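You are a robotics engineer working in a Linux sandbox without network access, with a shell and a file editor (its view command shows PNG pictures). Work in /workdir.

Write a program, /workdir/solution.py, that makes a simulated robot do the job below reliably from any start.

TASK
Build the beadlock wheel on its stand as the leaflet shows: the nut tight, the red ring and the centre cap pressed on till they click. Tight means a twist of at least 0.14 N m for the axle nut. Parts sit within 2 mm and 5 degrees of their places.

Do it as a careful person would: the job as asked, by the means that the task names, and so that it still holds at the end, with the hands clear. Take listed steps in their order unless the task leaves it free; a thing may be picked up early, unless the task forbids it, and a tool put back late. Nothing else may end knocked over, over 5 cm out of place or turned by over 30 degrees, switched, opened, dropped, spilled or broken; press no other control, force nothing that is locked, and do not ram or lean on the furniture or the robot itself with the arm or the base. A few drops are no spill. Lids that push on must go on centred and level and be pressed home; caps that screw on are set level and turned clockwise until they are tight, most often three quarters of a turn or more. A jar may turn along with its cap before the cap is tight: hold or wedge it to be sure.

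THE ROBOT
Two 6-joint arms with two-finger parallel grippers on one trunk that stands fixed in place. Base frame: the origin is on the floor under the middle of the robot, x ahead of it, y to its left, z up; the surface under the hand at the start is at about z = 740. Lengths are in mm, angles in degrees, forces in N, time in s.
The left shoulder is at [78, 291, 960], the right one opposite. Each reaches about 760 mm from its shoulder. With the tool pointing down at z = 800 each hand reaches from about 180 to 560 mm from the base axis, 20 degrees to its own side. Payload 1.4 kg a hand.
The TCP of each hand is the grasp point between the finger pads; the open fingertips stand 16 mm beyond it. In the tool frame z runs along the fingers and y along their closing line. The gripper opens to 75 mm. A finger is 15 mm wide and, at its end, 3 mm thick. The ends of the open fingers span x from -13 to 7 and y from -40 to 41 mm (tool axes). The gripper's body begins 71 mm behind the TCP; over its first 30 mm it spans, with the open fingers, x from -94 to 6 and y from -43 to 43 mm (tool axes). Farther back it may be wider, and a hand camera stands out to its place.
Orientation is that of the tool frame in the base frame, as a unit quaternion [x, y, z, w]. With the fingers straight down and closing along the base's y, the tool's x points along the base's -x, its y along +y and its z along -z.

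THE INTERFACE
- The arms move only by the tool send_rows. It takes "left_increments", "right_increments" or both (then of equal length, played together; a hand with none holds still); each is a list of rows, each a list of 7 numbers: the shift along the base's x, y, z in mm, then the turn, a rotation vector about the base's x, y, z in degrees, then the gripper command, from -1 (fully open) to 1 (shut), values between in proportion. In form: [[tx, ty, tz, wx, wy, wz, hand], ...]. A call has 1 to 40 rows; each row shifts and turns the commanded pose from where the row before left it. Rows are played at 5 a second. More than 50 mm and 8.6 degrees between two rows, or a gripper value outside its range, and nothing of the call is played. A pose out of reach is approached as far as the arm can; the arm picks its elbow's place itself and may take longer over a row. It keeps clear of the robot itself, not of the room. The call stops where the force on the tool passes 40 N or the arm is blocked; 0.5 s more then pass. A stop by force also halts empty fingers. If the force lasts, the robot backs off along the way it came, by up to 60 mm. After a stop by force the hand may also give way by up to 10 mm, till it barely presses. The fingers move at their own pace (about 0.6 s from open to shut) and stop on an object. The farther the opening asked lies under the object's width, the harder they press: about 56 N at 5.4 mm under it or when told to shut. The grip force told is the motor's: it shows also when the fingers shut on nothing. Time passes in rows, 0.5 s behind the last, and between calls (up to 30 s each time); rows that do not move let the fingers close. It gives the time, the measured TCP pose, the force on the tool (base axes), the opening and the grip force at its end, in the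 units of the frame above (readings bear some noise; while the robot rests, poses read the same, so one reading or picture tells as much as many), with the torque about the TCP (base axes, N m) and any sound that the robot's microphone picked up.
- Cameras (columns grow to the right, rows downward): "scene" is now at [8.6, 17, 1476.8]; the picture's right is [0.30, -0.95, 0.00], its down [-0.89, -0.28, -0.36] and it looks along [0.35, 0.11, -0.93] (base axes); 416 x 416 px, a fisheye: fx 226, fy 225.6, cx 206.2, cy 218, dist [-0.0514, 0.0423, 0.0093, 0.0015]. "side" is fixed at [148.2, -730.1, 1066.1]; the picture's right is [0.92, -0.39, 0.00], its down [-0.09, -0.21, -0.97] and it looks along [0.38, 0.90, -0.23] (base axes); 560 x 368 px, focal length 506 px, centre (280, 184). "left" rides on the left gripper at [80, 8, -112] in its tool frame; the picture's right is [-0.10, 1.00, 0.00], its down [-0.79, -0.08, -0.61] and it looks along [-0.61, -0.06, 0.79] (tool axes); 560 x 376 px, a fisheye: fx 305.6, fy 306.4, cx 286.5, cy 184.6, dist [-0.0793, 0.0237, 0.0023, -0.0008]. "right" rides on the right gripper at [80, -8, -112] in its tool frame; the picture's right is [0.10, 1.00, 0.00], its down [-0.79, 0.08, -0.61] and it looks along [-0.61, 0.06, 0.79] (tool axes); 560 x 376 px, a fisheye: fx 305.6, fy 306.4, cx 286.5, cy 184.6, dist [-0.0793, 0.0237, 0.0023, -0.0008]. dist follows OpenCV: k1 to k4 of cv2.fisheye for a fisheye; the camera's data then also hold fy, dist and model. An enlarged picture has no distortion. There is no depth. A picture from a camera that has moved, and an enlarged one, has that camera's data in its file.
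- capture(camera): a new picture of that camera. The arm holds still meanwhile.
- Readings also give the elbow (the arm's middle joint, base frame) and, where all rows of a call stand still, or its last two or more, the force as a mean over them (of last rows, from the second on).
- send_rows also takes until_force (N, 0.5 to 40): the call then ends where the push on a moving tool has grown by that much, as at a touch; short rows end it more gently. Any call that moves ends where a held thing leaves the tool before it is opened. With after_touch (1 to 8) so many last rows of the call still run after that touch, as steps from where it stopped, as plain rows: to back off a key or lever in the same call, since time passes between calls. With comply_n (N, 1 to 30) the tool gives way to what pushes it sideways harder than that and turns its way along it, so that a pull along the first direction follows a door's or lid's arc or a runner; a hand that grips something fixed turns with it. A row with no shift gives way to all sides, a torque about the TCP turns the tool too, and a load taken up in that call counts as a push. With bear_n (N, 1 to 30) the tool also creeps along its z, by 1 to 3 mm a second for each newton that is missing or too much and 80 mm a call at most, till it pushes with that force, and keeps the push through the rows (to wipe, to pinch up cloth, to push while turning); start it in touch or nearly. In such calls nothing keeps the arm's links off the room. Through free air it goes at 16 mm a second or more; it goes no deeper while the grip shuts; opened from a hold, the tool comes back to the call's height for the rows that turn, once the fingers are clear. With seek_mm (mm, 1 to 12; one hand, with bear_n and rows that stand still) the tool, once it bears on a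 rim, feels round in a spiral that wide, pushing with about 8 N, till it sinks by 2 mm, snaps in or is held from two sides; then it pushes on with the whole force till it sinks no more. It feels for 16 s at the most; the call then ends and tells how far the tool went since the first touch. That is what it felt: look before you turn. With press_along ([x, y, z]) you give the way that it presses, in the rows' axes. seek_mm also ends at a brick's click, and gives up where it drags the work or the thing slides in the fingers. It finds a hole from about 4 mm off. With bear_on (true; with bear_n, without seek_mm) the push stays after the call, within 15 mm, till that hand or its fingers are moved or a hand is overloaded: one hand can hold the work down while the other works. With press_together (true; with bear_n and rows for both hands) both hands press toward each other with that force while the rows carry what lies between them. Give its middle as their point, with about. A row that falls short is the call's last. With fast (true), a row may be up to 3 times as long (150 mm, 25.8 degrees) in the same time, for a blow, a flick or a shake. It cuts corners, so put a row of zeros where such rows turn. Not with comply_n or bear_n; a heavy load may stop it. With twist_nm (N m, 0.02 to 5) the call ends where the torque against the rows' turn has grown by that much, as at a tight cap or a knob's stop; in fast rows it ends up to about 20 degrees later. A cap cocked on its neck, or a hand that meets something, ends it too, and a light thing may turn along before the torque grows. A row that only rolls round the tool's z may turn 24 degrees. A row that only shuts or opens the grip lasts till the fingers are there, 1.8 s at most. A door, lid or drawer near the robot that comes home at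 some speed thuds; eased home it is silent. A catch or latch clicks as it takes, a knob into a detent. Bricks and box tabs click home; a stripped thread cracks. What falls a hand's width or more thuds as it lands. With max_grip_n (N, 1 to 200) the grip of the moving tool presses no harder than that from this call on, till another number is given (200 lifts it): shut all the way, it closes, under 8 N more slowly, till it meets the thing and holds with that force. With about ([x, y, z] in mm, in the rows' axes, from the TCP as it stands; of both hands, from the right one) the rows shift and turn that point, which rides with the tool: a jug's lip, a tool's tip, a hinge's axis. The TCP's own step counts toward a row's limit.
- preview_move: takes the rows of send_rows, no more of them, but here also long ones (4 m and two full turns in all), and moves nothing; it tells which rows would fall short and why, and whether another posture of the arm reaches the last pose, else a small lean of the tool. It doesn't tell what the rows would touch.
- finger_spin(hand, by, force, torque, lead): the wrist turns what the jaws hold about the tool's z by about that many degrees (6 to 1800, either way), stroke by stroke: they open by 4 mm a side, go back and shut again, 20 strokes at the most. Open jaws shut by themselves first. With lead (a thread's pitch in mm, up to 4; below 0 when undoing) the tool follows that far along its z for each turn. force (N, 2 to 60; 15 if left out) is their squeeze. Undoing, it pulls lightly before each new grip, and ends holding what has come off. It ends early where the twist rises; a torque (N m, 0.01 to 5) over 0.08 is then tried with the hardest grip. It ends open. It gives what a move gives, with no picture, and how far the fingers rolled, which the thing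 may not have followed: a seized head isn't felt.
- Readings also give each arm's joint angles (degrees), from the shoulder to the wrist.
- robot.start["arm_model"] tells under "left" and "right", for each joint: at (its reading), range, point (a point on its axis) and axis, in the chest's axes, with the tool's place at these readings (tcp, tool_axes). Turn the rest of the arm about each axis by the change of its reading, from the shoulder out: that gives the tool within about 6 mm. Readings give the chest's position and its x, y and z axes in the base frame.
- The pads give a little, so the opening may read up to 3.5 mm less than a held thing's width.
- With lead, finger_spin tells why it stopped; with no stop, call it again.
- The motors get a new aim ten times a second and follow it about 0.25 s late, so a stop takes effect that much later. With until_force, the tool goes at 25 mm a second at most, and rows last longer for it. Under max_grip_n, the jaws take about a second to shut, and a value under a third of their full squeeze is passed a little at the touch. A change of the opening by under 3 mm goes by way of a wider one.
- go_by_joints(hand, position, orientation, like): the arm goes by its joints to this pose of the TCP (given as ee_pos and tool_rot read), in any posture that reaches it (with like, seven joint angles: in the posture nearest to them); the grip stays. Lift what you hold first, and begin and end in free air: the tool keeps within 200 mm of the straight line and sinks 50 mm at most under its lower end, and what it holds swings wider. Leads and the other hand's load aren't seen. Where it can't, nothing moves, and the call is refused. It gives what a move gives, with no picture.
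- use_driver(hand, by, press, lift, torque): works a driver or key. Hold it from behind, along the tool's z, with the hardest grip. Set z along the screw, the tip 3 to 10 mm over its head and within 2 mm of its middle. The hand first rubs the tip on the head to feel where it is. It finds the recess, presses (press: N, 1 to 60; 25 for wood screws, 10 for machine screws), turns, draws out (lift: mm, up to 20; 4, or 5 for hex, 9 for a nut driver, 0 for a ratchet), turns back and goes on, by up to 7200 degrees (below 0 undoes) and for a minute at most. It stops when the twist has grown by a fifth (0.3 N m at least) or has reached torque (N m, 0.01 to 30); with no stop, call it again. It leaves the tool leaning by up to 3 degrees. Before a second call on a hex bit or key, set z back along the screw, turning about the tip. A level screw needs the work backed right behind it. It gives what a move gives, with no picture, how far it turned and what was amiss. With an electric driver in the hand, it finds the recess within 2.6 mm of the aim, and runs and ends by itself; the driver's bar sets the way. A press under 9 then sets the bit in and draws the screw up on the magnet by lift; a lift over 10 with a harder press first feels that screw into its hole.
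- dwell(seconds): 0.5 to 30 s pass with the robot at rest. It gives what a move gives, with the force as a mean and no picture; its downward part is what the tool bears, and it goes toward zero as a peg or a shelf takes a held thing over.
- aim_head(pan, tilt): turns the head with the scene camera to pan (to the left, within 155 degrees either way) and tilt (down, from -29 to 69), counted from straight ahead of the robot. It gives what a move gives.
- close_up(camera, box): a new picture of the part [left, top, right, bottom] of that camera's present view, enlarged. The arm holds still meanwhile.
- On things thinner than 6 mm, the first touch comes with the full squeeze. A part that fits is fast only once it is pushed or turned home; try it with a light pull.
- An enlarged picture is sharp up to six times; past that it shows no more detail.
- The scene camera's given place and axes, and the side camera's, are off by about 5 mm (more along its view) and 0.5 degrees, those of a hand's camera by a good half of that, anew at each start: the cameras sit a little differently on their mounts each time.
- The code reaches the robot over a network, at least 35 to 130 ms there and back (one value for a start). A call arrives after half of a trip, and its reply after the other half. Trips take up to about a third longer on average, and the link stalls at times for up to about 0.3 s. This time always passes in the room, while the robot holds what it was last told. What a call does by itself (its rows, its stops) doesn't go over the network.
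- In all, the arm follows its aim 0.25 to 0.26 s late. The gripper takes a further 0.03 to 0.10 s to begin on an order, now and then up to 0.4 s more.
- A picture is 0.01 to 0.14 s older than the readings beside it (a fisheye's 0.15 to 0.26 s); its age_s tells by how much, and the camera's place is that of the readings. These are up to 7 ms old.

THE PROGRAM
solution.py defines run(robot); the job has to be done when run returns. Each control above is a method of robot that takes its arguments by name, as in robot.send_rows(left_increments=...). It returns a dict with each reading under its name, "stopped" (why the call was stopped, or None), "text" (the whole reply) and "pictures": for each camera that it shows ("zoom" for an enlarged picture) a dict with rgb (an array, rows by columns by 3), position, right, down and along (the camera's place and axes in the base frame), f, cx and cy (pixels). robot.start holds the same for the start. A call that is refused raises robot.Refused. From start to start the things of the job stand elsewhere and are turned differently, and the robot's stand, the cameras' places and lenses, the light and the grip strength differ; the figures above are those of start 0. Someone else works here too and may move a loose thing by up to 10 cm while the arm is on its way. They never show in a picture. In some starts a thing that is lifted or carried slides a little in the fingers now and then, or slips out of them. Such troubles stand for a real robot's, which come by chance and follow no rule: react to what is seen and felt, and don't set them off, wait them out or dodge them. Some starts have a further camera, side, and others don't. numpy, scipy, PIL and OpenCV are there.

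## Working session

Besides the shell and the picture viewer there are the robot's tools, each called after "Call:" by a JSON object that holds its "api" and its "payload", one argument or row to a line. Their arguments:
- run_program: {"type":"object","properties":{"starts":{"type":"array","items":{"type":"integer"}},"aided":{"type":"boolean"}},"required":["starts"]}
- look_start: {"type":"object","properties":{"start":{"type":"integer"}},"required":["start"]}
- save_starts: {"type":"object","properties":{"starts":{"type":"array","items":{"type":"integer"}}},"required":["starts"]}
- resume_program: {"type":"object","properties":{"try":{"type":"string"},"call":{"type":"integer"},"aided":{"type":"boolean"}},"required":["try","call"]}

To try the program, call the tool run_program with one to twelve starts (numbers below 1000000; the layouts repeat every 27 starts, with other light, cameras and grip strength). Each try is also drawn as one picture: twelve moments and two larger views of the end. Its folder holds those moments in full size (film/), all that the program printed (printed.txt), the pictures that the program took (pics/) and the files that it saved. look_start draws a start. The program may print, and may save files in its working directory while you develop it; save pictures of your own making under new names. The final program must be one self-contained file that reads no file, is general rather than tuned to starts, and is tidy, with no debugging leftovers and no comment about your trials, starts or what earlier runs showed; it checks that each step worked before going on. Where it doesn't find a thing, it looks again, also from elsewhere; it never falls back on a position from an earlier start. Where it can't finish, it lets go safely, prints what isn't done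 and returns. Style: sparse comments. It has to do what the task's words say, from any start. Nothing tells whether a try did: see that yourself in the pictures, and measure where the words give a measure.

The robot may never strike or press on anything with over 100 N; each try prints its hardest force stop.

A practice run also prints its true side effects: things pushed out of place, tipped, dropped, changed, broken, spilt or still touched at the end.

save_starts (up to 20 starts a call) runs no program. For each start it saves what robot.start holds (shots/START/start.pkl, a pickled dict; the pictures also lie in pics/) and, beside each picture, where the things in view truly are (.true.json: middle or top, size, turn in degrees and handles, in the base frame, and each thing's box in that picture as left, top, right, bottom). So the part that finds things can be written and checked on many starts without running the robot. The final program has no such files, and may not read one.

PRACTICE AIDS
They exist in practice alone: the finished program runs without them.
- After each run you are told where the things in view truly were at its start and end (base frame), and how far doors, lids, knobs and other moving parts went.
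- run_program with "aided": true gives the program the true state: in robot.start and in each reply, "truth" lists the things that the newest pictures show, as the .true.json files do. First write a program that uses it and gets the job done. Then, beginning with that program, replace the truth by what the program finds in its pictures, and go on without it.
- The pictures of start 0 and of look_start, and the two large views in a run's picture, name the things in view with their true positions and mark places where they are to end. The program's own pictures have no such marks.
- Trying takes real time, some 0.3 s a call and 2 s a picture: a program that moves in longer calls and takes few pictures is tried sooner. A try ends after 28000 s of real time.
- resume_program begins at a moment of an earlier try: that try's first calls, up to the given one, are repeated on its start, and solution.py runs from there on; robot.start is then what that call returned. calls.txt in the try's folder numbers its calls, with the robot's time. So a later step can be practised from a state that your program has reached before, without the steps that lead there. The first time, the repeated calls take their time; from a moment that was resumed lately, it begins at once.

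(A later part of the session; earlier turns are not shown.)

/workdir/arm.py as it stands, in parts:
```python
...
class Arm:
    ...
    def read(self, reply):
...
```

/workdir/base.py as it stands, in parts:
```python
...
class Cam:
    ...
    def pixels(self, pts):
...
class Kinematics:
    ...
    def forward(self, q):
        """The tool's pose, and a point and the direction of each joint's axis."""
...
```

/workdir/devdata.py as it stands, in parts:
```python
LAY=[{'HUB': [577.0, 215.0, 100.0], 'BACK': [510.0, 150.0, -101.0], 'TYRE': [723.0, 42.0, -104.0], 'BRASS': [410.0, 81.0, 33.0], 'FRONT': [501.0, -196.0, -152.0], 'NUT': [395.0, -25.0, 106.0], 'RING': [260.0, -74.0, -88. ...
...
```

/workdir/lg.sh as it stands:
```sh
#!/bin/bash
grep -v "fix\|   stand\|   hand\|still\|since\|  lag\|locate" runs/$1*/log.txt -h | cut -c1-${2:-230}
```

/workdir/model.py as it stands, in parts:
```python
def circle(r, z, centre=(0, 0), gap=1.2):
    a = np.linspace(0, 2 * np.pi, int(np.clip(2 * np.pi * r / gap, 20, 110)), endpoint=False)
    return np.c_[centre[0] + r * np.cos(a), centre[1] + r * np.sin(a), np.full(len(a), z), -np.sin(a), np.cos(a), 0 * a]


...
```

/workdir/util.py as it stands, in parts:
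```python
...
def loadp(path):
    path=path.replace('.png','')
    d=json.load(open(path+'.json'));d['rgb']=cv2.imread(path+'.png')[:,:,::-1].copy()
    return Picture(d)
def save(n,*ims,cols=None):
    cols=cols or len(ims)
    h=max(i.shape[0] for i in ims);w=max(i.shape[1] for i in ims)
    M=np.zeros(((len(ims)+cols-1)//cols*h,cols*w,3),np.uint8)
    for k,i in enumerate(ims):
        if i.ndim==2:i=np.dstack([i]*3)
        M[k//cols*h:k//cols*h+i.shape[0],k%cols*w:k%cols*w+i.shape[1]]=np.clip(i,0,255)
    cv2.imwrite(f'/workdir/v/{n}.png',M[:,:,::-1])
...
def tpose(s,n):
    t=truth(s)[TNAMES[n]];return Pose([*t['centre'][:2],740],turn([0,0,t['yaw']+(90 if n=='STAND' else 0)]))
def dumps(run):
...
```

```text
truly, at the start (base frame, mm): hexagon hub middle [377.0, 61.0, 758.0], turned 158.0 degrees; back rim half middle [472.0, 163.0, 748.0], turned 15.0 degrees; brass weight ring middle [236.0, 9.0, 753.0], turned -152.0 degrees; crawler tyre middle [591.0, 41.0, 762.0], turned 92.0 degrees; front rim half middle [301.0, -135.0, 753.0], turned 154.0 degrees; axle nut middle [494.0, -115.0, 748.0], turned -76.0 degrees; beadlock ring middle [356.0, -229.0, 743.0], turned -13.0 degrees; centre cap middle [255.0, -78.0, 745.0], turned 25.0 degrees; door lever middle [467.0, 483.0, 1021.0], turned to -0.0 degrees (shut 0.0, open 40.0); wheel leaflet middle [566.0, -316.0, 873.0], turned -128.0 degrees; door middle [263.0, 687.0, 999.0], turned to 0.0 degrees (shut 0.0, open 100.0); printed bumper middle [131.0, -251.0, 749.0], turned -51.0 degrees; wheel stand middle [410.0, -35.0, 776.0], turned -135.0 degrees; brown mailer left lid wing middle [92.0, -490.0, 741.0], turned to 0.0 degrees (shut 90.0, open 0.0)
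truly, at the end (base frame, mm): hexagon hub middle [410.0, -35.0, 784.0], turned -56.0 degrees; back rim half middle [410.0, -35.0, 765.0], turned 179.0 degrees; brass weight ring middle [410.0, -35.0, 782.0], turned -90.0 degrees; crawler tyre middle [410.0, -35.0, 781.0], turned -147.0 degrees; front rim half middle [410.0, -35.0, 796.0], turned -58.0 degrees; axle nut middle [410.0, -35.0, 810.0], turned -128.0 degrees; beadlock ring middle [410.0, -35.0, 808.0], turned 10.0 degrees; centre cap middle [410.0, -35.0, 819.0], turned -17.0 degrees; printed bumper middle [131.0, -251.0, 749.0], turned -51.0 degrees; door lever middle [467.0, 483.0, 1021.0], turned to -0.0 degrees (shut 0.0, open 40.0); brown mailer left lid wing middle [92.0, -490.0, 741.0], turned to 0.0 degrees (shut 90.0, open 0.0); door middle [263.0, 687.0, 999.0], turned to 0.0 degrees (shut 0.0, open 100.0); brown mailer lid middle [22.0, -560.0, 741.0], turned to -0.0 degrees (shut 90.0, open 0.0); wheel leaflet middle [566.0, -316.0, 873.0], turned -128.0 degrees; brown mailer back wall middle [-33.0, -504.0, 741.0], turned to -0.0 degrees (shut 90.0, open 0.0); brown mailer tuck flap middle [75.0, -613.0, 741.0], turned to -0.0 degrees (shut 90.0, open 0.0)
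truly, parts that move: door lever turns from 0 (shut) to 40 (open) degrees: -0 at the start, -0 to -0 on the way, -0 at the end; door turns from 0 (shut) to 100 (open) degrees: 0 at the start, 0 to 0 on the way, 0 at the end; brown mailer left lid wing turns from 90 (shut) to 0 (open) degrees: 0 at the start, 0 to 0 on the way, 0 at the end; brown mailer lid turns from 90 (shut) to 0 (open) degrees: -0 at the start, -0 to -0 on the way, -0 at the end; brown mailer back wall turns from 90 (shut) to 0 (open) degrees: -0 at the start, -0 to -0 on the way, -0 at the end; brown mailer tuck flap turns from 90 (shut) to 0 (open) degrees: -0 at the start, -0 to -0 on the way, -0 at the end; brown mailer left inner wall turns from 90 (shut) to 0 (open) degrees: -0 at the start, -0 to -0 on the way, -0 at the end
The wheel is built.

start 110: the program ran to its end; ended at 950 s after 562 calls; force stops 0; side effects: none; picture: runs/041_start110/film.png
truly, at the start (base frame, mm): hexagon hub middle [350.0, 168.0, 758.0], turned -35.0 degrees; back rim half middle [320.0, 329.0, 748.0], turned 13.0 degrees; brass weight ring middle [381.0, -103.0, 753.0], turned 50.0 degrees; crawler tyre middle [472.0, 311.0, 762.0], turned -101.0 degrees; front rim half middle [467.0, 32.0, 753.0], turned -161.0 degrees; axle nut middle [365.0, 72.0, 748.0], turned -16.0 degrees; beadlock ring middle [583.0, 102.0, 743.0], turned -93.0 degrees; centre cap middle [312.0, 68.0, 745.0], turned -90.0 degrees; printed bumper middle [420.0, -185.0, 749.0], turned -6.0 degrees; wheel stand middle [465.0, 165.0, 776.0], turned -90.0 degrees; brown mailer left inner wall middle [402.0, -299.0, 741.0], turned to -0.0 degrees (shut 90.0, open 0.0); brown mailer left wall top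 middle [402.0, -330.0, 741.0], turned to -0.0 degrees (shut 90.0, open 0.0); door lever middle [139.0, 572.0, 1021.0], turned to -0.0 degrees (shut 0.0, open 40.0); brown mailer left front ear middle [323.0, -373.0, 741.0], turned to -0.0 degrees (shut 90.0, open 0.0); brown mailer left outer wall middle [402.0, -363.0, 741.0], turned to -0.0 degrees (shut 90.0, open 0.0); brown mailer left back ear middle [481.0, -373.0, 741.0], turned to 0.0 degrees (shut 90.0, open 0.0)
truly, at the end (base frame, mm): hexagon hub middle [465.0, 165.0, 784.0], turned -164.0 degrees; back rim half middle [465.0, 165.0, 765.0], turned -168.0 degrees; brass weight ring middle [465.0, 165.0, 782.0], turned -68.0 degrees; crawler tyre middle [465.0, 165.0, 781.0], turned 74.0 degrees; front rim half middle [465.0, 165.0, 796.0], turned 74.0 degrees; axle nut middle [465.0, 165.0, 810.0], turned -65.0 degrees; beadlock ring middle [465.0, 165.0, 808.0], turned -120.0 degrees; centre cap middle [465.0, 165.0, 819.0], turned -67.0 degrees; door lever middle [139.0, 572.0, 1021.0], turned to -0.0 degrees (shut 0.0, open 40.0); brown mailer left front ear middle [323.0, -373.0, 741.0], turned to -0.0 degrees (shut 90.0, open 0.0); brown mailer front wall middle [322.0, -480.0, 741.0], turned to 0.0 degrees (shut 90.0, open 0.0); brown mailer left wall top middle [402.0, -330.0, 741.0], turned to -0.0 degrees (shut 90.0, open 0.0); brown mailer left outer wall middle [402.0, -363.0, 741.0], turned to -0.0 degrees (shut 90.0, open 0.0); brown mailer left inner wall middle [402.0, -299.0, 741.0], turned to -0.0 degrees (shut 90.0, open 0.0); brown mailer middle [402.0, -480.0, 741.0], turned -90.0 degrees; printed bumper middle [420.0, -185.0, 749.0], turned -6.0 degrees
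truly, parts that move: brown mailer left inner wall turns from 90 (shut) to 0 (open) degrees: -0 at the start, -0 to -0 on the way, -0 at the end; brown mailer left wall top turns from 90 (shut) to 0 (open) degrees: -0 at the start, -0 to -0 on the way, -0 at the end; door lever turns from 0 (shut) to 40 (open) degrees: -0 at the start, -0 to -0 on the way, -0 at the end; brown mailer left front ear turns from 90 (shut) to 0 (open) degrees: -0 at the start, -0 to -0 on the way, -0 at the end; brown mailer left outer wall turns from 90 (shut) to 0 (open) degrees: -0 at the start, -0 to -0 on the way, -0 at the end; brown mailer left back ear turns from 90 (shut) to 0 (open) degrees: 0 at the start, 0 to 0 on the way, 0 at the end; door turns from 0 (shut) to 100 (open) degrees: 0 at the start, 0 to 0 on the way, 0 at the end; brown mailer front wall turns from 90 (shut) to 0 (open) degrees: 0 at the start, 0 to 0 on the way, 0 at the end
The wheel is built.
```

```bash
cd /workdir; for r in runs/041*; do echo "== $r: $(grep -c 'look round' $r/log.txt) looks; $(grep -c relay $r/log.txt) relays; snaps $(grep -c 'HEARD snap' $r/log.txt); other: $(grep HEARD $r/log.txt | grep -v snap | tr '\n' ' ') ; twist $(grep '^twist' $r/log.txt | tail -2 | awk '{print $NF}' | tr '\n' ' ')"; grep -h "MISHAP\|STOPPED\|RECOVER\|^pull\|WEAK" $r/log.txt | grep -v "out of reach, appr" | cut -c1-170; done
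```

```text
== runs/041_start108: 0 looks; 0 relays; snaps 2; other:  ; twist 0.17 0.26 
MISHAP Slipped('a part slipped out of the right hand')
RECOVER [514.23   8.05 788.35] 32.4
MISHAP Trouble('the nut is not seen on the axle')
RECOVER [517.32   5.93 739.99] 30.1
== runs/041_start109: 0 looks; 0 relays; snaps 2; other:  ; twist 0.23 0.31 
== runs/041_start110: 1 looks; 1 relays; snaps 2; other:  ; twist 0.21 0.34 
WEAK FIX 0.46
STOPPED stopped in row 4 (left hand): the arm was blocked; the commanded pose is now the measured one
STOPPED stopped in row 4 (left hand): the arm was blocked (forearm on something outside); the commanded pose is now the measured one
STOPPED stopped in row 10 (left hand): the arm was blocked (forearm on something outside); the commanded pose is now the measured one
WEAK FIX 0.83
STOPPED stopped in row 2 (left hand): the arm was blocked (forearm on something outside); the commanded pose is now the measured one
WEAK FIX 0.98
STOPPED stopped in row 6 (left hand): the arm was blocked (forearm on something outside); the commanded pose is now the measured one
STOPPED stopped in row 10 (left hand): the arm was blocked (forearm on something outside); the commanded pose is now the measured one
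STOPPED stopped in row 5 (left hand): the arm was blocked (forearm on something outside); the commanded pose is now the measured one
STOPPED stopped in row 14 (left hand): the arm was blocked (forearm on something outside); the commanded pose is now the measured one
WEAK FIX 0.82
MISHAP Trouble('the tyre could not be taken')
RECOVER [413.76 367.64 740.  ] 57.5
STOPPED stopped in row 4 (left hand): the arm was blocked (forearm on something outside); the commanded pose is now the measured one
STOPPED stopped in row 11 (left hand): the arm was blocked (forearm on something outside); the commanded pose is now the measured one
STOPPED stopped in row 12 (left hand): the arm was blocked (forearm on something outside); the commanded pose is now the measured one
STOPPED stopped in row 4 (left hand): the arm was blocked (forearm on something outside); the commanded pose is now the measured one
STOPPED stopped in row 12 (left hand): the arm was blocked (forearm on something outside); the commanded pose is now the measured one
STOPPED stopped in row 5 (left hand): the arm was blocked; the commanded pose is now the measured one
STOPPED stopped in row 14 (left hand): the arm was blocked (forearm on something outside); the commanded pose is now the measured one
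STOPPED stopped in row 5 (left hand): the arm was blocked (forearm on something outside); the commanded pose is now the measured one
STOPPED stopped in row 4 (left hand): the arm was blocked; the commanded pose is now the measured one
STOPPED stopped in row 12 (left hand): the arm was blocked (forearm on something outside); the commanded pose is now the measured one
MISHAP Trouble('the tyre could not be taken')
RECOVER [415.66 361.3  740.  ] 57.5
== runs/041_start111: 0 looks; 0 relays; snaps 2; other:  ; twist 0.19 0.25 
STOPPED stopped in row 4 (left hand): the arm was blocked; the commanded pose is now the measured one
== runs/041_start112: 0 looks; 0 relays; snaps 2; other:  ; twist 0.21 0.25 
== runs/041_start114: 0 looks; 0 relays; snaps 2; other:  ; twist 0.18 0.24 
STOPPED stopped in row 1 (left hand): the held thing left the tool; the commanded pose is now the measured one
== runs/041_start115: 0 looks; 1 relays; snaps 2; other:  ; twist 0.22 0.33 
== runs/041_start119: 0 looks; 0 relays; snaps 2; other:  ; twist 0.2 0.26 
== runs/041_start122: 1 looks; 0 relays; snaps 2; other:  ; twist 0.17 0.25 
STOPPED stopped in row 1 (left hand): the force on the tool passed its limit at 40 N (the readings are from after the stop); the commanded pose is now the measured one
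== runs/041_start124: 1 looks; 0 relays; snaps 2; other:  ; twist 0.23 0.27 
== runs/041_start127: 0 looks; 0 relays; snaps 2; other:  ; twist 0.18 0.24 
== runs/041_start129: 1 looks; 0 relays; snaps 2; other:  ; twist 0.21 0.31 
WEAK FIX 0.52
```

```bash
cd /workdir; grep -B28 -A25 "STOPPED stopped" runs/041_start122/log.txt | grep -v "fix\|still\|since" | cut -c1-200
```

```text
===== tyre 0.0 ('sim 171 real 458 cpu 64', {'send_rows': (51, 174), 'aim_head': (1, 1), 'capture': (1, 2), 'close_up': (44, 116)})
plan 6.12 left [ 51.95 -45.  ]
   locate [628.58  55.95 740.  ] -0.0 0.58 True
plan 5.4 left [ 51.77 -45.  ]
    lag [ 0.04 -0.11 -0.35 -0.06  0.17 -0.09] [ 1  1 -1 -1  1  1]
   locate [628.75  55.94 740.  ] -0.0 0.59 True
above [ 2.56  0.02  3.03  0.05 -0.61  0.11] 4.0
    lag [-0.09 -0.08 -0.14  0.04 -0.3  -0.13] [ 1  1 -1 -1  1  1]
   locate [627.05  56.28 740.  ] -0.0 0.51 True
above [-0.47 -0.16  2.45 -0.21 -0.35 -0.31] 2.51
    lag [-0.07 -0.15  0.37 -0.16 -0.12  0.13] [ 1  1 -1 -1  1  1]
   locate [626.28  56.56 740.  ] -0.0 0.42 True
above [-1.63  0.7  -0.32 -0.21 -0.03  0.17] 1.8
down [ 0.61 -3.58  0.19 -0.1  -0.17 -0.01] [-4.2  2.2  4.7]
gap 28.2 43 [-4.86 -2.95 -8.46  0.91  1.25 -0.03] [-1.6  0.1  0.7]
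plan 5.69 left [-113.26   45.  ]
   locate [643.81  39.19 740.  ] -0.0 0.66 True
plan 6.3 left [-114.07   45.  ]
    lag [ 0.05  0.19 -0.15  0.06  0.09  0.  ] [ 1  1 -1 -1  1  1]
   locate [643.49  39.53 740.  ] -0.0 0.64 True
above [-0.97 -1.73 -0.57 -0.02 -0.05  0.2 ] 0.57
down [ 1.14 -1.14  0.36 -0.06 -0.15  0.01] [-5.4  2.6  5.6]
STOPPED stopped in row 1 (left hand): the force on the tool passed its limit at 40 N (the readings are from after the stop); the commanded pose is now the measured one
gap 28.1 43 [-3.09 -0.69 -8.03 -0.    0.84  0.05] [-0.9 -1.4  1.1]
plan 6.92 left [ 50.94 -40.  ]
   locate [627.64  34.03 740.  ] -0.0 0.29 True
look round [643.49  39.53 740.  ] [674.    28.88 740.  ] 0.63
   locate [674.12  29.15 740.  ] 0.0 0.62 True
plan 7.77 right [-61.81  45.  ]
   locate [673.88  28.39 740.  ] -0.0 0.5 True
plan 7.15 right [-61.86  45.  ]
    lag [-0.11 -0.56  1.29 -0.66 -0.1   0.57] [ 1  1 -1 -1  1  1]
   locate [674.11  28.27 740.  ] -0.0 0.45 True
above [-0.85 -3.1  -0.42  0.42  0.21 -0.61] 3.28
    lag [-0.08 -0.2   0.31 -0.34 -0.    0.38] [ 1  1 -1 -1  1  1]
   locate [672.09  27.9  740.  ] -0.0 0.42 True
above [-0.18 -2.25  2.07  0.42 -0.15 -0.44] 3.08
    lag [ 0.13 -0.3   0.25  0.12 -0.18  0.1 ] [ 1  1 -1 -1  1  1]
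   locate [673.6   28.44 740.  ] -0.0 0.47 True
above [-1.39  3.32  0.58  0.14  0.3   0.36] 3.61
    lag [ 0.19 -0.   -0.23  0.57 -0.02  0.09] [ 1  1 -1 -1  1  1]
```

```bash
cd /workdir; ./lg.sh 041_start110 150 | sed -n '/===== tyre/,/===== brass/p' | sed 's/the commanded pose.*//' | head -90
```

```text
===== tyre 0.0 ('sim 180 real 493 cpu 62', {'send_rows': (56, 194), 'aim_head': (1, 2), 'capture': (1, 2), 'close_up': (47, 121)})
plan 5.8 left [ 32.21 -45.  ]
WEAK FIX 0.46
look round [485.58 316.52 740.  ] [415.69 361.18 740.  ] 0.57
plan 3.84 left [ 24.76 -45.  ]
STOPPED stopped in row 4 (left hand): the arm was blocked; 
plan 3.79 left [ 24.82 -45.  ]
STOPPED stopped in row 4 (left hand): the arm was blocked (forearm on something outside); 
STOPPED stopped in row 10 (left hand): the arm was blocked (forearm on something outside); 
plan 3.79 left [ 24.82 -45.  ]
WEAK FIX 0.83
plan 3.8 left [ 25.86 -45.  ]
STOPPED stopped in row 2 (left hand): the arm was blocked (forearm on something outside); 
plan 3.8 left [ 25.86 -45.  ]
WEAK FIX 0.98
plan 3.81 left [ 25.99 -45.  ]
STOPPED stopped in row 6 (left hand): the arm was blocked (forearm on something outside); 
STOPPED stopped in row 10 (left hand): the arm was blocked (forearm on something outside); 
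plan 3.81 left [ 25.99 -45.  ]
STOPPED stopped in row 5 (left hand): the arm was blocked (forearm on something outside); 
plan 3.79 left [ 24.79 -45.  ]
STOPPED stopped in row 14 (left hand): the arm was blocked (forearm on something outside); 
plan 3.79 left [ 24.79 -45.  ]
WEAK FIX 0.82
MISHAP Trouble('the tyre could not be taken')
RECOVER [413.76 367.64 740.  ] 57.5
plan 4.63 left [-4.19 45.  ]
plan 4.73 left [ 24.67 -40.  ]
STOPPED stopped in row 4 (left hand): the arm was blocked (forearm on something outside); 
STOPPED stopped in row 11 (left hand): the arm was blocked (forearm on something outside); 
plan 4.73 left [ 24.67 -40.  ]
plan 4.69 left [ 24.84 -40.  ]
STOPPED stopped in row 12 (left hand): the arm was blocked (forearm on something outside); 
plan 4.69 left [ 24.84 -40.  ]
plan 4.68 left [ 24.83 -40.  ]
STOPPED stopped in row 4 (left hand): the arm was blocked (forearm on something outside); 
STOPPED stopped in row 12 (left hand): the arm was blocked (forearm on something outside); 
plan 4.68 left [ 24.83 -40.  ]
plan 4.68 left [ 24.83 -40.  ]
STOPPED stopped in row 5 (left hand): the arm was blocked; 
STOPPED stopped in row 14 (left hand): the arm was blocked (forearm on something outside); 
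plan 4.68 left [ 24.83 -40.  ]
STOPPED stopped in row 5 (left hand): the arm was blocked (forearm on something outside); 
plan 4.7 left [ 24.76 -40.  ]
STOPPED stopped in row 4 (left hand): the arm was blocked; 
STOPPED stopped in row 12 (left hand): the arm was blocked (forearm on something outside); 
MISHAP Trouble('the tyre could not be taken')
RECOVER [415.66 361.3  740.  ] 57.5
plan 5.19 left [-20.24  45.  ]
plan 5.2 left [-20.29  45.  ]
above [-0.51  3.37  0.97  0.12  0.13  0.35] 3.76
above [ 0.29  0.71  0.59 -0.01  0.12  0.21] 1.26
down [ 2.71  0.43 -0.62 -0.05 -0.29 -0.02] [-1.6 -1.8  5.1]
gap 42.3 43 [ 2.23  0.26 -1.69 -0.31 -0.2   0.1 ] [ 0.2 -0.6 -0.4]
   grip [ 0.52  0.93 -0.08 -0.11 -1.02 -0.  ] 0.71
 rehearse [-4.22 -1.13 -1.86] 0.85
 rehearse [-1.89 -1.91 -2.86] 0.83
 rehearse [-0.91 -1.19 -3.78] 0.75
 try [ 0.08 -0.59 21.26] 0.43 [-0.6 -0.6  2.9] 
lowered [0.8 0.  2.1]
pressed [ 0.04  0.3  18.53] 0.31 [-0.4 -0.6  5.7]
on stack [[19.86]
 [ 0.84]]
placed [-0.05  0.05 19.86] 0.01 0.25 0.84
===== brass ring 0.0 ('sim 417 real 980 cpu 130', {'send_rows': (144, 395), 'aim_head': (1, 2), 'capture': (1, 2), 'close_up': (98, 254), 'go_by_joint
```

View /workdir/runs/041_start110/film.png

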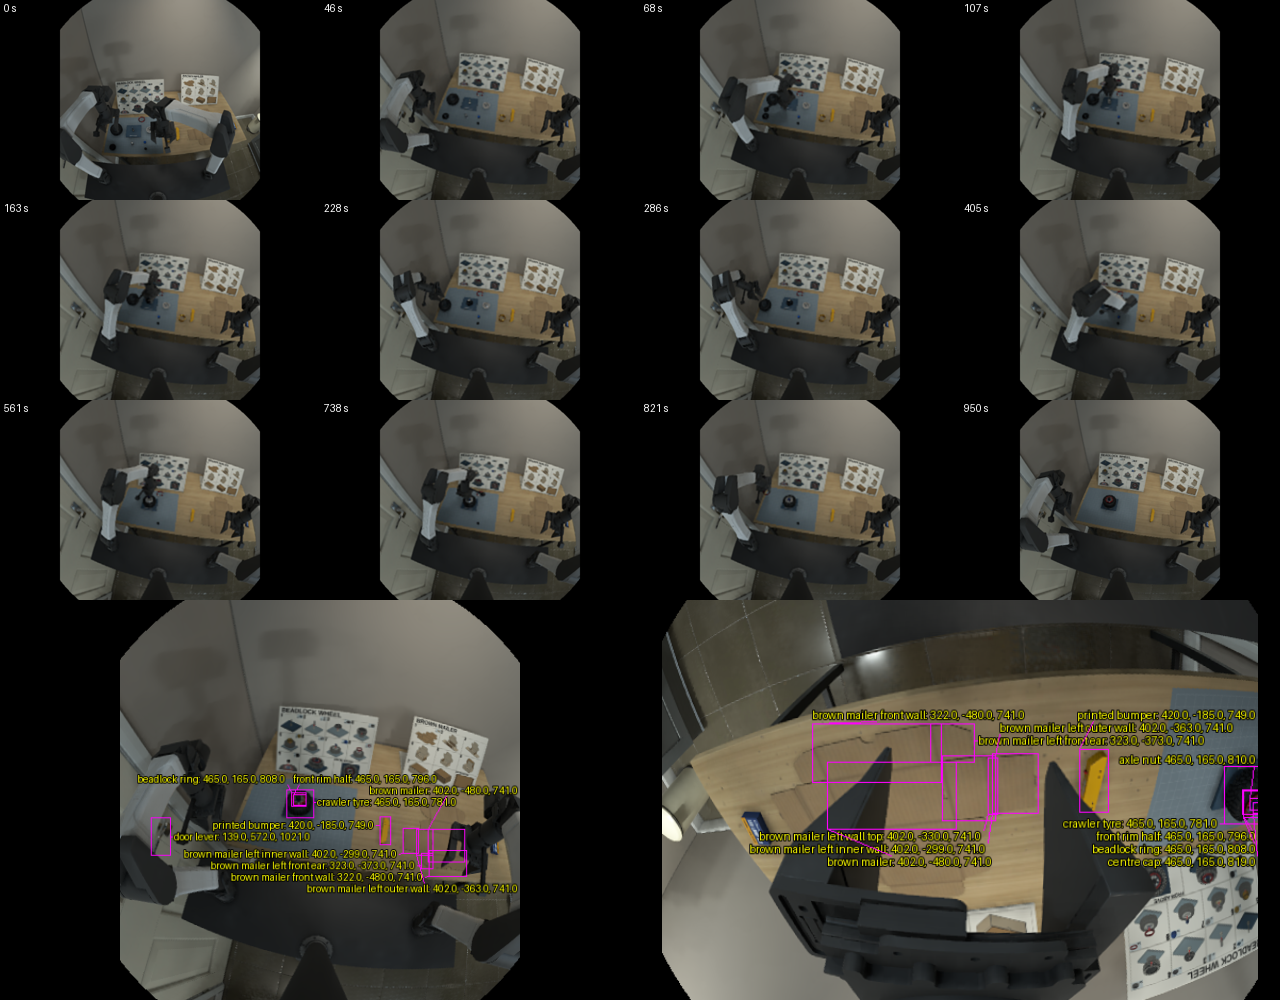

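```bash
cd /workdir; cat util.py; head -c 600 runs/041_start110/calls.txt; echo; grep -n "stopped\|blocked" runs/041_start110/calls.txt | head -3 | cut -c1-300; python3 -c "
from devdata import LAY
for s in range(27): print(s,LAY[s]['STAND'],end='; ')"; grep -B12 -A8 "STOPPED" runs/041_start111/log.txt | grep -v "fix\|still\|since" | cut -c1-160
```

```text
import json,glob,pickle,sys,time,os
for _f in ('base.py','grid.py','model.py','parts.py','sight.py','arm.py','plan.py','bench.py'): exec(open('/workdir/'+_f).read())
np.set_printoptions(suppress=True,precision=2,linewidth=170)
def note(*a): print(*[round(float(x),2) if isinstance(x,(float,np.floating)) else x for x in a])
def show(*a,**k): pass
def loadp(path):
    path=path.replace('.png','')
    d=json.load(open(path+'.json'));d['rgb']=cv2.imread(path+'.png')[:,:,::-1].copy()
    return Picture(d)
def save(n,*ims,cols=None):
    cols=cols or len(ims)
    h=max(i.shape[0] for i in ims);w=max(i.shape[1] for i in ims)
    M=np.zeros(((len(ims)+cols-1)//cols*h,cols*w,3),np.uint8)
    for k,i in enumerate(ims):
        if i.ndim==2:i=np.dstack([i]*3)
        M[k//cols*h:k//cols*h+i.shape[0],k%cols*w:k%cols*w+i.shape[1]]=np.clip(i,0,255)
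    cv2.imwrite(f'/workdir/v/{n}.png',M[:,:,::-1])
def overlay(pic,items,size=560,gamma=0.6,half=None,others=(),centre=None,label=''):
    uv=np.vstack([pic.visible(s,p,others)[1] for s,p in items])
    c=(uv.max(0)+uv.min(0))/2 if centre is None else centre;h=half or (uv.max(0)-uv.min(0)).max()/2+12
    k=size/(2*h);M=np.array([[k,0,size/2-k*c[0]],[0,k,size/2-k*c[1]]])
    im=cv2.warpAffine(pic.rgb,M,(size,size),flags=cv2.INTER_CUBIC)
    im=(255*(im/255.)**gamma).astype(np.uint8)
    for q in uv@M[:,:2].T+M[:,2]: cv2.circle(im,(int(q[0]*16),int(q[1]*16)),10,(0,255,0),-1,cv2.LINE_AA,4)
    cv2.putText(im,label,(3,12),0,.42,(255,0,255),1)
    return im
PARTS={v:k for k,v in NAMES.items()}
from lay2 import truth
TNAMES={'HUB':'hexagon hub','BACK':'back rim half','TYRE':'crawler tyre','BRASS':'brass weight ring','FRONT':'front rim half','NUT':'axle nut','RING':'beadlock ring','CAP':'centre cap','STAND':'wheel stand'}
def tpose(s,n):
    t=truth(s)[TNAMES[n]];return Pose([*t['centre'][:2],740],turn([0,0,t['yaw']+(90 if n=='STAND' else 0)]))
def dumps(run):
    out=[];f=open(f'/workdir/runs/{run}/dump.pkl','rb')
    try:
        while 1: out.append(pickle.load(f))
    except EOFError: pass
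    Z=[(p,json.load(open(p))) for p in sorted(glob.glob(f'/workdir/runs/{run}/pics/*_zoom.json'),key=lambda p:int(os.path.basename(p).split('_')[0]))];k=0
    for d in out:
        while abs(Z[k][1]['f']-d['f'])>.01 or abs(Z[k][1]['cx']-d['c'][0])>.01: k+=1
        d['file']=Z[k][0][:-5];k+=1
    return out
class FakeArm: pass
def scene(d):
    pic=loadp(d['file']);pic.mount=Pose(*d['mount']);pic.mark_fingers(pic.mount,d['gap']);pic=pic.placed(Pose(*d['pose']))
    room=Room();room.stand=Pose(*d['stand']);room.places={PARTS[n]:Pose(*p) for n,p in d['places'].items()};room.built=[(PARTS[n],Pose(*p)) for n,p in d['built']]
    eyes=Eyes(None,room);eyes.mat=Pose(*d['mat']);a=FakeArm();a.tool=pic.pose@pic.mount.inv();a.holding=[(PARTS[n],Pose(*p)) for n,p in d['holding']];a.gap=d['gap']
    return pic,room,eyes,a
1 2.0 s send_rows
2 5.4 s send_rows
3 6.7 s aim_head
4 6.8 s capture
5 6.9 s close_up
6 7.0 s close_up
7 7.1 s close_up
8 7.2 s close_up
9 7.3 s close_up
10 7.5 s close_up
11 7.6 s close_up
12 7.7 s close_up
13 28.2 s send_rows
14 29.4 s send_rows
15 29.5 s close_up
16 29.7 s close_up
17 30.3 s close_up
18 33.9 s send_rows
19 38.1 s send_rows
20 39.3 s send_rows
21 39.4 s close_up
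22 39.7 s close_up
23 40.2 s close_up
24 46.1 s send_rows
25 48.7 s send_rows
26 50.5 s send_rows
27 50.6 s close_up
28 51.3 s close_up
29 54.3 s send_rows
30 56.4 s send_rows
31 56.5 s close_up
32 57.1 s close_up
33
0 [516.0, 0.0, -135.0]; 1 [410.0, -35.0, -135.0]; 2 [465.0, 165.0, -90.0]; 3 [465.0, 65.0, -90.0]; 4 [481.0, -35.0, -135.0]; 5 [552.0, 35.0, -135.0]; 6 [481.0, 35.0, -135.0]; 7 [481.0, 35.0, -135.0]; 8 [552.0, -106.0, -135.0]; 9 [481.0, 35.0, -135.0]; 10 [515.0, 115.0, -90.0]; 11 [481.0, -35.0, -135.0]; 12 [516.0, 0.0, -135.0]; 13 [410.0, -35.0, -135.0]; 14 [481.0, -35.0, -135.0]; 15 [410.0, -35.0, -135.0]; 16 [481.0, 35.0, -135.0]; 17 [365.0, 415.0, -90.0]; 18 [552.0, 35.0, -135.0]; 19 [481.0, 35.0, -135.0]; 20 [410.0, -35.0, -135.0]; 21 [481.0, 35.0, -135.0]; 22 [445.0, -71.0, -135.0]; 23 [481.0, 35.0, -135.0]; 24 [465.0, 165.0, -90.0]; 25 [445.0, -71.0, -135.0]; 26 [481.0, 35.0, -135.0];    stand [ 0.1  -0.2  -0.03 -0.    0.    0.02] 0.46 True
pressed [-0.63 -0.95 17.71] 0.19 [-3.  -2.7  6.1]
   stand [-0.   -0.6  -0.12  0.   -0.    0.05] 0.56 True
on stack [[17.59]
 [ 0.58]]
placed [-0.   -0.22 17.59] 0.32 0.22 0.58
===== tyre 0.0 ('sim 162 real 451 cpu 57', {'send_rows': (51, 160), 'aim_head': (1, 2), 'capture': (1, 2), 'close_up': (46, 126)})
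plan 4.84 left [ 22.47 -45.  ]
STOPPED stopped in row 4 (left hand): the arm was blocked; the commanded pose is now the measured one
   locate [520.28 241.24 740.  ] 0.0 0.69 True
plan 4.13 left [ 22.7 -45. ]
    lag [-3.51  1.62  0.61  0.65  0.03  0.36] [ 1  1  1 -1  1  1]
   locate [520.37 241.57 740.  ] 0.0 0.71 True
```

```bash
cd /workdir; cat > t36.py <<'EOF'
from util import *
for run,n in (('041_start110',2),('041_start111',3)):
    st=pickle.load(open(f'shots/{n}/start.pkl','rb'))
    kin={s:Kinematics(st['arm_model'][s],np.array(st['chest position'])) for s in('left','right')}
    if n==2:
        print(kin['left'].pts,kin['left'].axes,kin['left'].tcp,kin['left'].q0,kin['left'].lim.T,st['left_elbow'],sep='\n')
    S=tpose(n,'STAND')
    for d in dumps(run):
        if d['side']!='left': continue
        T,pts,ax=kin['left'].forward(d['q'])
        L=pts-S.p
        if L[:,1].max()>300 and d['t']<420: print(run,d['t'],d['q'].round(),L[2].round(),L[3].round(),L[4].round(),L[5].round(),(T.p-S.p).round())
EOF
python3 t36.py | awk '!s[$2]++' | cut -c1-200 | head -70
```

```text
[[  59.9  299.8  919.2]
 [  79.2  294.6  960.1]
 [ 132.   280.4 1218.4]
 [ 374.7  215.4 1196.7]
 [ 413.2  205.1 1122.9]
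 [ 375.1  215.2 1087.4]]
[[ 0.    0.   -1.  ]
 [ 0.26  0.97  0.  ]
 [ 0.97 -0.26  0.  ]
[331.5 214.7 956.3]
[15.01 11.94 96.74 71.08 89.78 14.74]
[[-148.  -88.   16.  -88.    2. -118.]
 [ 173.  118.  175.   88.  178.  118.]]
[132.7, 280.5, 1220.6]
041_start110 190.1 [-24.  39.  98.  37.  48.   7.] [-235.  212.  425.] [-44. 299. 286.] [ -2. 318. 216.] [-25. 281. 186.] [-19. 183.  88.]
041_start110 205.8 [-27.  34.  94.  60.  48. -18.] [-255.  211.  439.] [-50. 315. 336.] [-24. 328. 257.] [-52. 288. 236.] [-67. 194. 137.]
041_start110 219.9 [-28.  36.  95.  57.  48. -18.] [-251.  216.  434.] [-53. 321. 318.] [-27. 335. 240.] [-54. 294. 219.] [-67. 198. 120.]
041_start110 233.8 [-28.  36.  96.  57.  47. -18.] [-252.  216.  435.] [-55. 322. 317.] [-31. 335. 238.] [-58. 293. 219.] [-72. 197. 121.]
041_start110 250.6 [-27.  36.  96.  60.  48. -18.] [-250.  215.  434.] [-51. 317. 317.] [-29. 329. 237.] [-58. 288. 219.] [-76. 190. 123.]
041_start110 265.1 [-28.  37.  96.  59.  48. -18.] [-247.  219.  431.] [-53. 323. 308.] [-32. 334. 228.] [-60. 292. 210.] [-79. 195. 115.]
041_start110 296.6 [-28.  35.  97.  55.  52. -14.] [-253.  215.  436.] [-56. 318. 317.] [-29. 333. 239.] [-56. 294. 216.] [-71. 204. 111.]
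041_start110 311.7 [-28.  34.  98.  52.  52. -14.] [-257.  213.  439.] [-60. 317. 321.] [-29. 333. 244.] [-56. 295. 219.] [-67. 208. 113.]
041_start110 326.5 [-28.  34.  97.  54.  52. -14.] [-256.  213.  438.] [-59. 318. 321.] [-30. 333. 243.] [-57. 294. 219.] [-70. 207. 113.]
041_start110 344.0 [-27.  34.  97.  56.  52. -14.] [-256.  211.  439.] [-56. 314. 326.] [-28. 328. 248.] [-56. 290. 224.] [-71. 201. 120.]
041_start111 177.1 [-14.  46.  84.  45.  45.  13.] [-202.  285.  404.] [ 18. 340. 295.] [ 64. 351. 226.] [ 34. 318. 197.] [ 25. 213. 108.]
041_start111 185.3 [-14.  46.  84.  43.  44.   9.] [-201.  287.  403.] [ 18. 343. 291.] [ 64. 354. 222.] [ 35. 321. 193.] [ 27. 217. 103.]
041_start111 189.7 [-14.  46.  84.  43.  44.   9.] [-201.  287.  403.] [ 17. 343. 289.] [ 64. 355. 220.] [ 35. 322. 191.] [ 28. 217. 101.]
041_start111 194.2 [-14.  46.  84.  43.  44.   9.] [-201.  288.  402.] [ 17. 343. 288.] [ 64. 355. 219.] [ 35. 322. 190.] [ 27. 217. 100.]
041_start111 198.5 [-14.  46.  85.  42.  44.  10.] [-200.  288.  402.] [ 17. 344. 287.] [ 63. 356. 218.] [ 34. 322. 189.] [ 27. 218.  99.]
041_start111 212.8 [-14.  46.  84.  44.  49.  14.] [-202.  285.  404.] [ 19. 339. 296.] [ 66. 350. 228.] [ 36. 319. 196.] [ 28. 221. 100.]
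041_start111 224.4 [-15.  29. 123.   1.  56.  49.] [-263.  274.  451.] [-101.  317.  263.] [-35. 336. 216.] [-50. 311. 172.] [ -9. 217.  79.]
041_start111 227.7 [-15.  29. 124.  -1.  55.  49.] [-264.  273.  452.] [-103.  316.  263.] [-35. 335. 217.] [-50. 310. 172.] [ -7. 215.  81.]
041_start111 231.1 [-15.  27. 125.  -2.  55.  49.] [-269.  271.  454.] [-106.  314.  267.] [-37. 333. 222.] [-51. 308. 178.] [ -6. 214.  86.]
041_start111 234.3 [-15.  28. 124.  -1.  55.  49.] [-267.  271.  454.] [-104.  314.  266.] [-35. 332. 221.] [-50. 307. 177.] [ -6. 213.  86.]
041_start111 251.2 [-12.  36. 101.  24.  54.  33.] [-232.  272.  432.] [-28. 315. 291.] [ 32. 328. 233.] [  8. 302. 194.] [ 22. 206.  96.]
041_start111 260.3 [-13.  39. 100.  25.  53.  31.] [-225.  276.  426.] [-23. 321. 282.] [ 35. 334. 223.] [ 11. 307. 185.] [ 23. 210.  87.]
041_start111 263.4 [-12.  39. 100.  24.  53.  31.] [-224.  274.  426.] [-23. 317. 281.] [ 35. 330. 222.] [ 11. 303. 183.] [ 22. 205.  86.]
041_start111 271.0 [-10.  47. 100.  15.  54.  34.] [-196.  273.  400.] [-14. 305. 229.] [ 46. 316. 171.] [ 22. 290. 132.] [ 33. 193.  34.]
041_start111 273.5 [-10.  42.  99.  22.  54.  34.] [-212.  270.  417.] [-13. 305. 267.] [ 46. 316. 208.] [ 22. 290. 169.] [ 32. 193.  71.]
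```

```bash
cd /workdir; ls runs/041_start110/pics | head -8; ls runs/041_start110/film; cat > t37.py <<'EOF'
from util import *
ims=[]
for run,n in (('041_start110',2),('041_start111',3)):
    f=sorted(glob.glob(f'runs/{run}/pics/*_scene.json'))[-1]
    pic=loadp(f[:-5]);S=tpose(n,'STAND').p
    k=3;im=cv2.resize((255*(pic.rgb/255.)**.7).astype(np.uint8),None,fx=k,fy=k,interpolation=cv2.INTER_CUBIC)
    for y,c in((300,(0,255,0)),(350,(255,255,0)),(400,(255,0,0))):
        for x in range(-250,351,25):
            q=(pic.pixels(S+[x,y,0])+.5)*k;cv2.circle(im,(int(q[0]),int(q[1])),1 if x else 3,c,-1)
            q=(pic.pixels(S+[x,y,-740])+.5)*k;cv2.circle(im,(int(q[0]),int(q[1])),1 if x else 3,c,-1)
    ims.append(im[200:1100,50:700])
save('wall',*ims)
EOF
python3 t37.py
```

```text
000_left.json
000_left.png
000_right.json
000_right.png
000_scene.json
000_scene.png
000_side.json
000_side.png
00_0s.png
01_46s.png
02_68s.png
03_107s.png
04_163s.png
05_228s.png
06_286s.png
07_405s.png
08_561s.png
09_738s.png
10_821s.png
11_950s.png
```

View /workdir/v/wall.png

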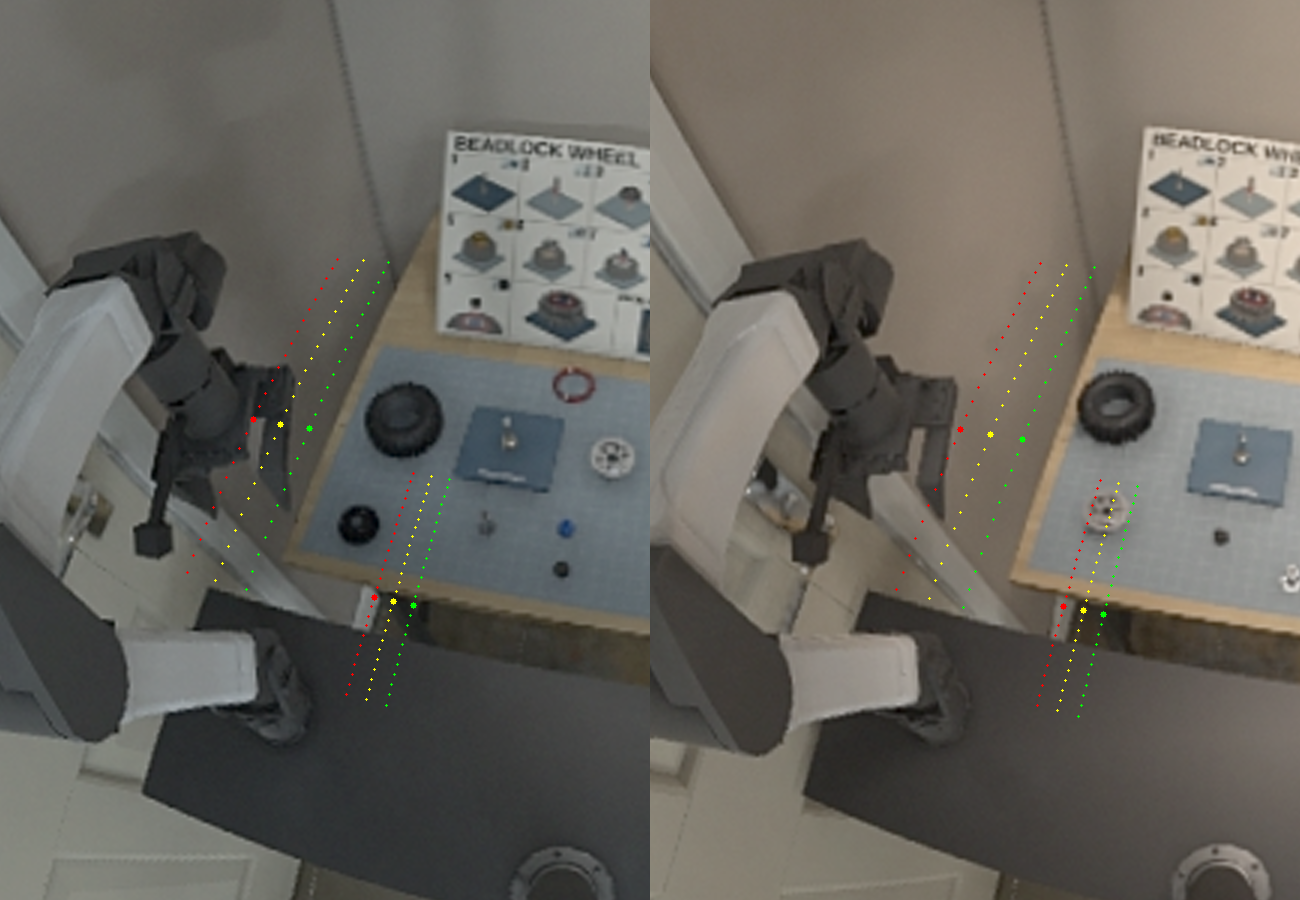

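```bash
cd /workdir; for r in runs/033* runs/034* runs/035* runs/041*; do echo -n "${r#runs/} "; sed -n '/===== tyre/,/===== brass/p' $r/log.txt | grep "^plan\|^down\|^gap" | grep -B2 "^gap" | grep -v "^--" | sed 's/  */ /g' | awk '/^plan/{printf "| %s %s %s %s ",$3,$4,$5,$6} /^down/{printf "%s ",$0} /^gap/{printf "%s", $0}' | python3 -c "
import sys,re
for part in sys.stdin.read().split('|')[1:]:
    n=[float(x) for x in re.findall(r'-?\d+\.?\d*',part)]
    print(part.split()[0][0],n[:2],'dz',n[4],'F',n[8:11],'gap',n[11],'after',n[13:16],end=' | ')
print()"; done
```

```text
033_start32 
034_start35 r [-53.5, 45.0] dz 0.56 F [-8.1, -2.1, 4.8] gap 41.6 after [-1.82, 0.71, -1.05] | 
034_start44 l [66.18, -45.0] dz -0.11 F [-2.0, -0.1, 5.6] gap 41.9 after [0.84, 0.23, -1.34] | 
034_start47 l [16.8, -45.0] dz -0.59 F [-6.5, 3.0, 4.0] gap 41.1 after [-0.4, -0.86, -2.0] | 
035_start54 l [69.59, -45.0] dz -0.17 F [-9.7, 3.5, 4.1] gap 41.8 after [-2.07, -0.82, -1.61] | 
035_start59 l [61.05, -45.0] dz 0.53 F [-6.7, 1.8, 5.1] gap 41.2 after [0.46, -0.49, -0.92] | 
035_start63 l [56.41, -45.0] dz 0.77 F [-8.2, 2.5, 5.4] gap 41.3 after [-0.31, -1.08, -0.67] | 
035_start64 l [30.4, -45.0] dz -57.1 F [-0.3, -0.3, 0.2] gap 0.0 after [-5.12, 18.08, -57.09] | l [29.98, -40.0] dz -1.17 F [0.5, 0.5, 11.2] gap 42.0 after [-6.74, 4.01, -2.27] | 
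035_start66 l [54.76, -45.0] dz -0.25 F [-7.4, 3.9, 6.2] gap 41.5 after [-0.17, -1.22, -1.77] | 
035_start69 l [33.48, -45.0] dz -0.04 F [-6.5, 2.8, 5.0] gap 41.6 after [0.31, -1.85, -1.09] | 
035_start72 l [58.42, -45.0] dz -0.31 F [-8.5, 2.0, 5.4] gap 41.8 after [0.06, -2.4, -1.9] | 
035_start76 r [99.18, -45.0] dz 0.86 F [-3.5, -2.0, 2.6] gap 28.7 after [-2.61, -4.9, -7.47] | r [-66.11, 45.0] dz -0.21 F [-5.1, -1.9, 4.0] gap 42.1 after [0.83, -1.29, -1.09] | 
035_start77 l [56.57, -45.0] dz 0.15 F [-6.8, 2.9, 4.5] gap 41.5 after [-0.84, -2.15, -0.96] | 
035_start78 l [50.92, -45.0] dz -0.51 F [-7.6, -3.8, 5.6] gap 42.6 after [-5.63, -3.91, -1.55] | 
035_start79 l [16.34, -45.0] dz -0.62 F [-5.1, 3.1, 4.3] gap 27.9 after [1.54, 0.72, -8.82] | l [14.3, -40.0] dz -0.45 F [-6.6, 2.9, 4.9] gap 41.5 after [-0.45, -1.2, -2.13] | 
035_start80 l [45.45, -45.0] dz 0.18 F [-6.5, 1.2, 4.8] gap 42.0 after [0.32, -0.41, -0.6] | 
041_start108 l [69.36, -45.0] dz -1.37 F [-6.4, 3.0, 4.9] gap 41.2 after [-1.46, -3.39, -2.97] | 
041_start109 l [34.82, -45.0] dz -0.15 F [-6.4, 2.2, 4.3] gap 41.5 after [-1.66, -3.4, -1.58] | 
041_start110 l [-20.29, 45.0] dz -0.62 F [-1.6, -1.8, 5.1] gap 42.3 after [2.23, 0.26, -1.69] | 
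041_start111 l [22.7, -45.0] dz -33.52 F [-5.0, 2.4, 18.2] gap 0.0 after [-5.45, 10.77, -35.73] | l [52.09, -45.0] dz 0.67 F [-5.7, 1.8, 6.3] gap 30.3 after [-1.31, 0.96, -6.84] | l [35.53, -40.0] dz 0.29 F [-6.6, 0.6, 4.2] gap 41.2 after [0.35, -1.77, -0.23] | 
041_start112 l [64.28, -45.0] dz -0.13 F [-7.7, 4.4, 5.6] gap 41.4 after [1.07, -0.83, -1.64] | 
041_start114 l [55.35, -45.0] dz -0.54 F [-8.0, 3.0, 4.5] gap 41.6 after [-0.72, -2.13, -1.82] | 
041_start115 l [54.9, -45.0] dz 1.02 F [-8.5, 2.5, 4.2] gap 41.5 after [-0.15, -1.33, -0.34] | 
041_start119 r [116.39, -45.0] dz 1.19 F [-5.9, -5.1, 4.0] gap 42.2 after [0.06, 0.93, -0.27] | 
041_start122 l [51.77, -45.0] dz 0.19 F [-4.2, 2.2, 4.7] gap 28.2 after [-4.86, -2.95, -8.46] | l [-114.07, 45.0] dz 0.36 F [-5.4, 2.6, 5.6] gap 28.1 after [-3.09, -0.69, -8.03] | r [-61.86, 45.0] dz 0.55 F [-6.8, -4.4, 3.5] gap 42.4 after [-5.25, 3.75, -3.0] | 
041_start124 l [43.22, -45.0] dz -0.21 F [-6.0, 2.1, 5.6] gap 28.7 after [-3.0, -0.08, -7.82] | l [72.33, -45.0] dz 0.2 F [-6.5, 3.3, 5.6] gap 41.8 after [-0.06, -0.91, -1.02] | 
041_start127 l [55.92, -45.0] dz -0.49 F [-5.9, 1.4, 4.8] gap 41.0 after [-0.65, -1.33, -1.6] | 
041_start129 l [30.33, -45.0] dz 1.32 F [-7.3, 0.6, 4.8] gap 30.2 after [1.27, 1.88, -7.06] | l [43.2, -40.0] dz 0.51 F [-7.0, 0.9, 4.5] gap 41.3 after [1.29, -0.39, -1.08] | 
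```

```bash
cd /workdir; ls runs/041_start122/*.png | sed -n 1,60p | xargs -n1 basename | tr '\n' ' '; python3 - <<'EOF'
from util import *
D=dumps('041_start122')
ims=[]
for d in D:
    if 171<d['t']<262:
        im=cv2.imread(d['file']+'.png')[:,:,::-1];im=(255*(im/255.)**.6).astype(np.uint8);im=cv2.resize(im,(320,320));cv2.putText(im,'%.0f %s gap %.0f'%(d['t'],d['side'],d['gap']),(3,14),0,.5,(255,0,255),1);ims.append(im)
print(len(ims));save('t122',*ims[:20],cols=5)
EOF
```

```text
01_locate.png 02_locate.png 03_grip.png 04_held.png 05_held.png 06_stand.png 07_held.png 08_stand.png 09_held.png 100_held.png 101_stand.png 102_held.png 103_stand.png 104_held.png 105_stand.png 106_held.png 107_stand.png 108_held.png 109_stand.png 10_stand.png 110_stand.png 111_placed.png 112_locate.png 113_locate.png 114_locate.png 115_locate.png 116_grip.png 117_held.png 118_held.png 119_stand.png 11_held.png 120_held.png 121_stand.png 122_held.png 123_stand.png 124_held.png 125_stand.png 126_held.png 127_stand.png 128_held.png 129_stand.png 12_stand.png 130_stand.png 131_placed.png 132_locate.png 133_locate.png 134_locate.png 135_grip.png 136_held.png 137_held.png 138_stand.png 139_held.png 13_held.png 140_stand.png 141_held.png 142_stand.png 143_held.png 144_stand.png 145_held.png 146_stand.png 14
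```

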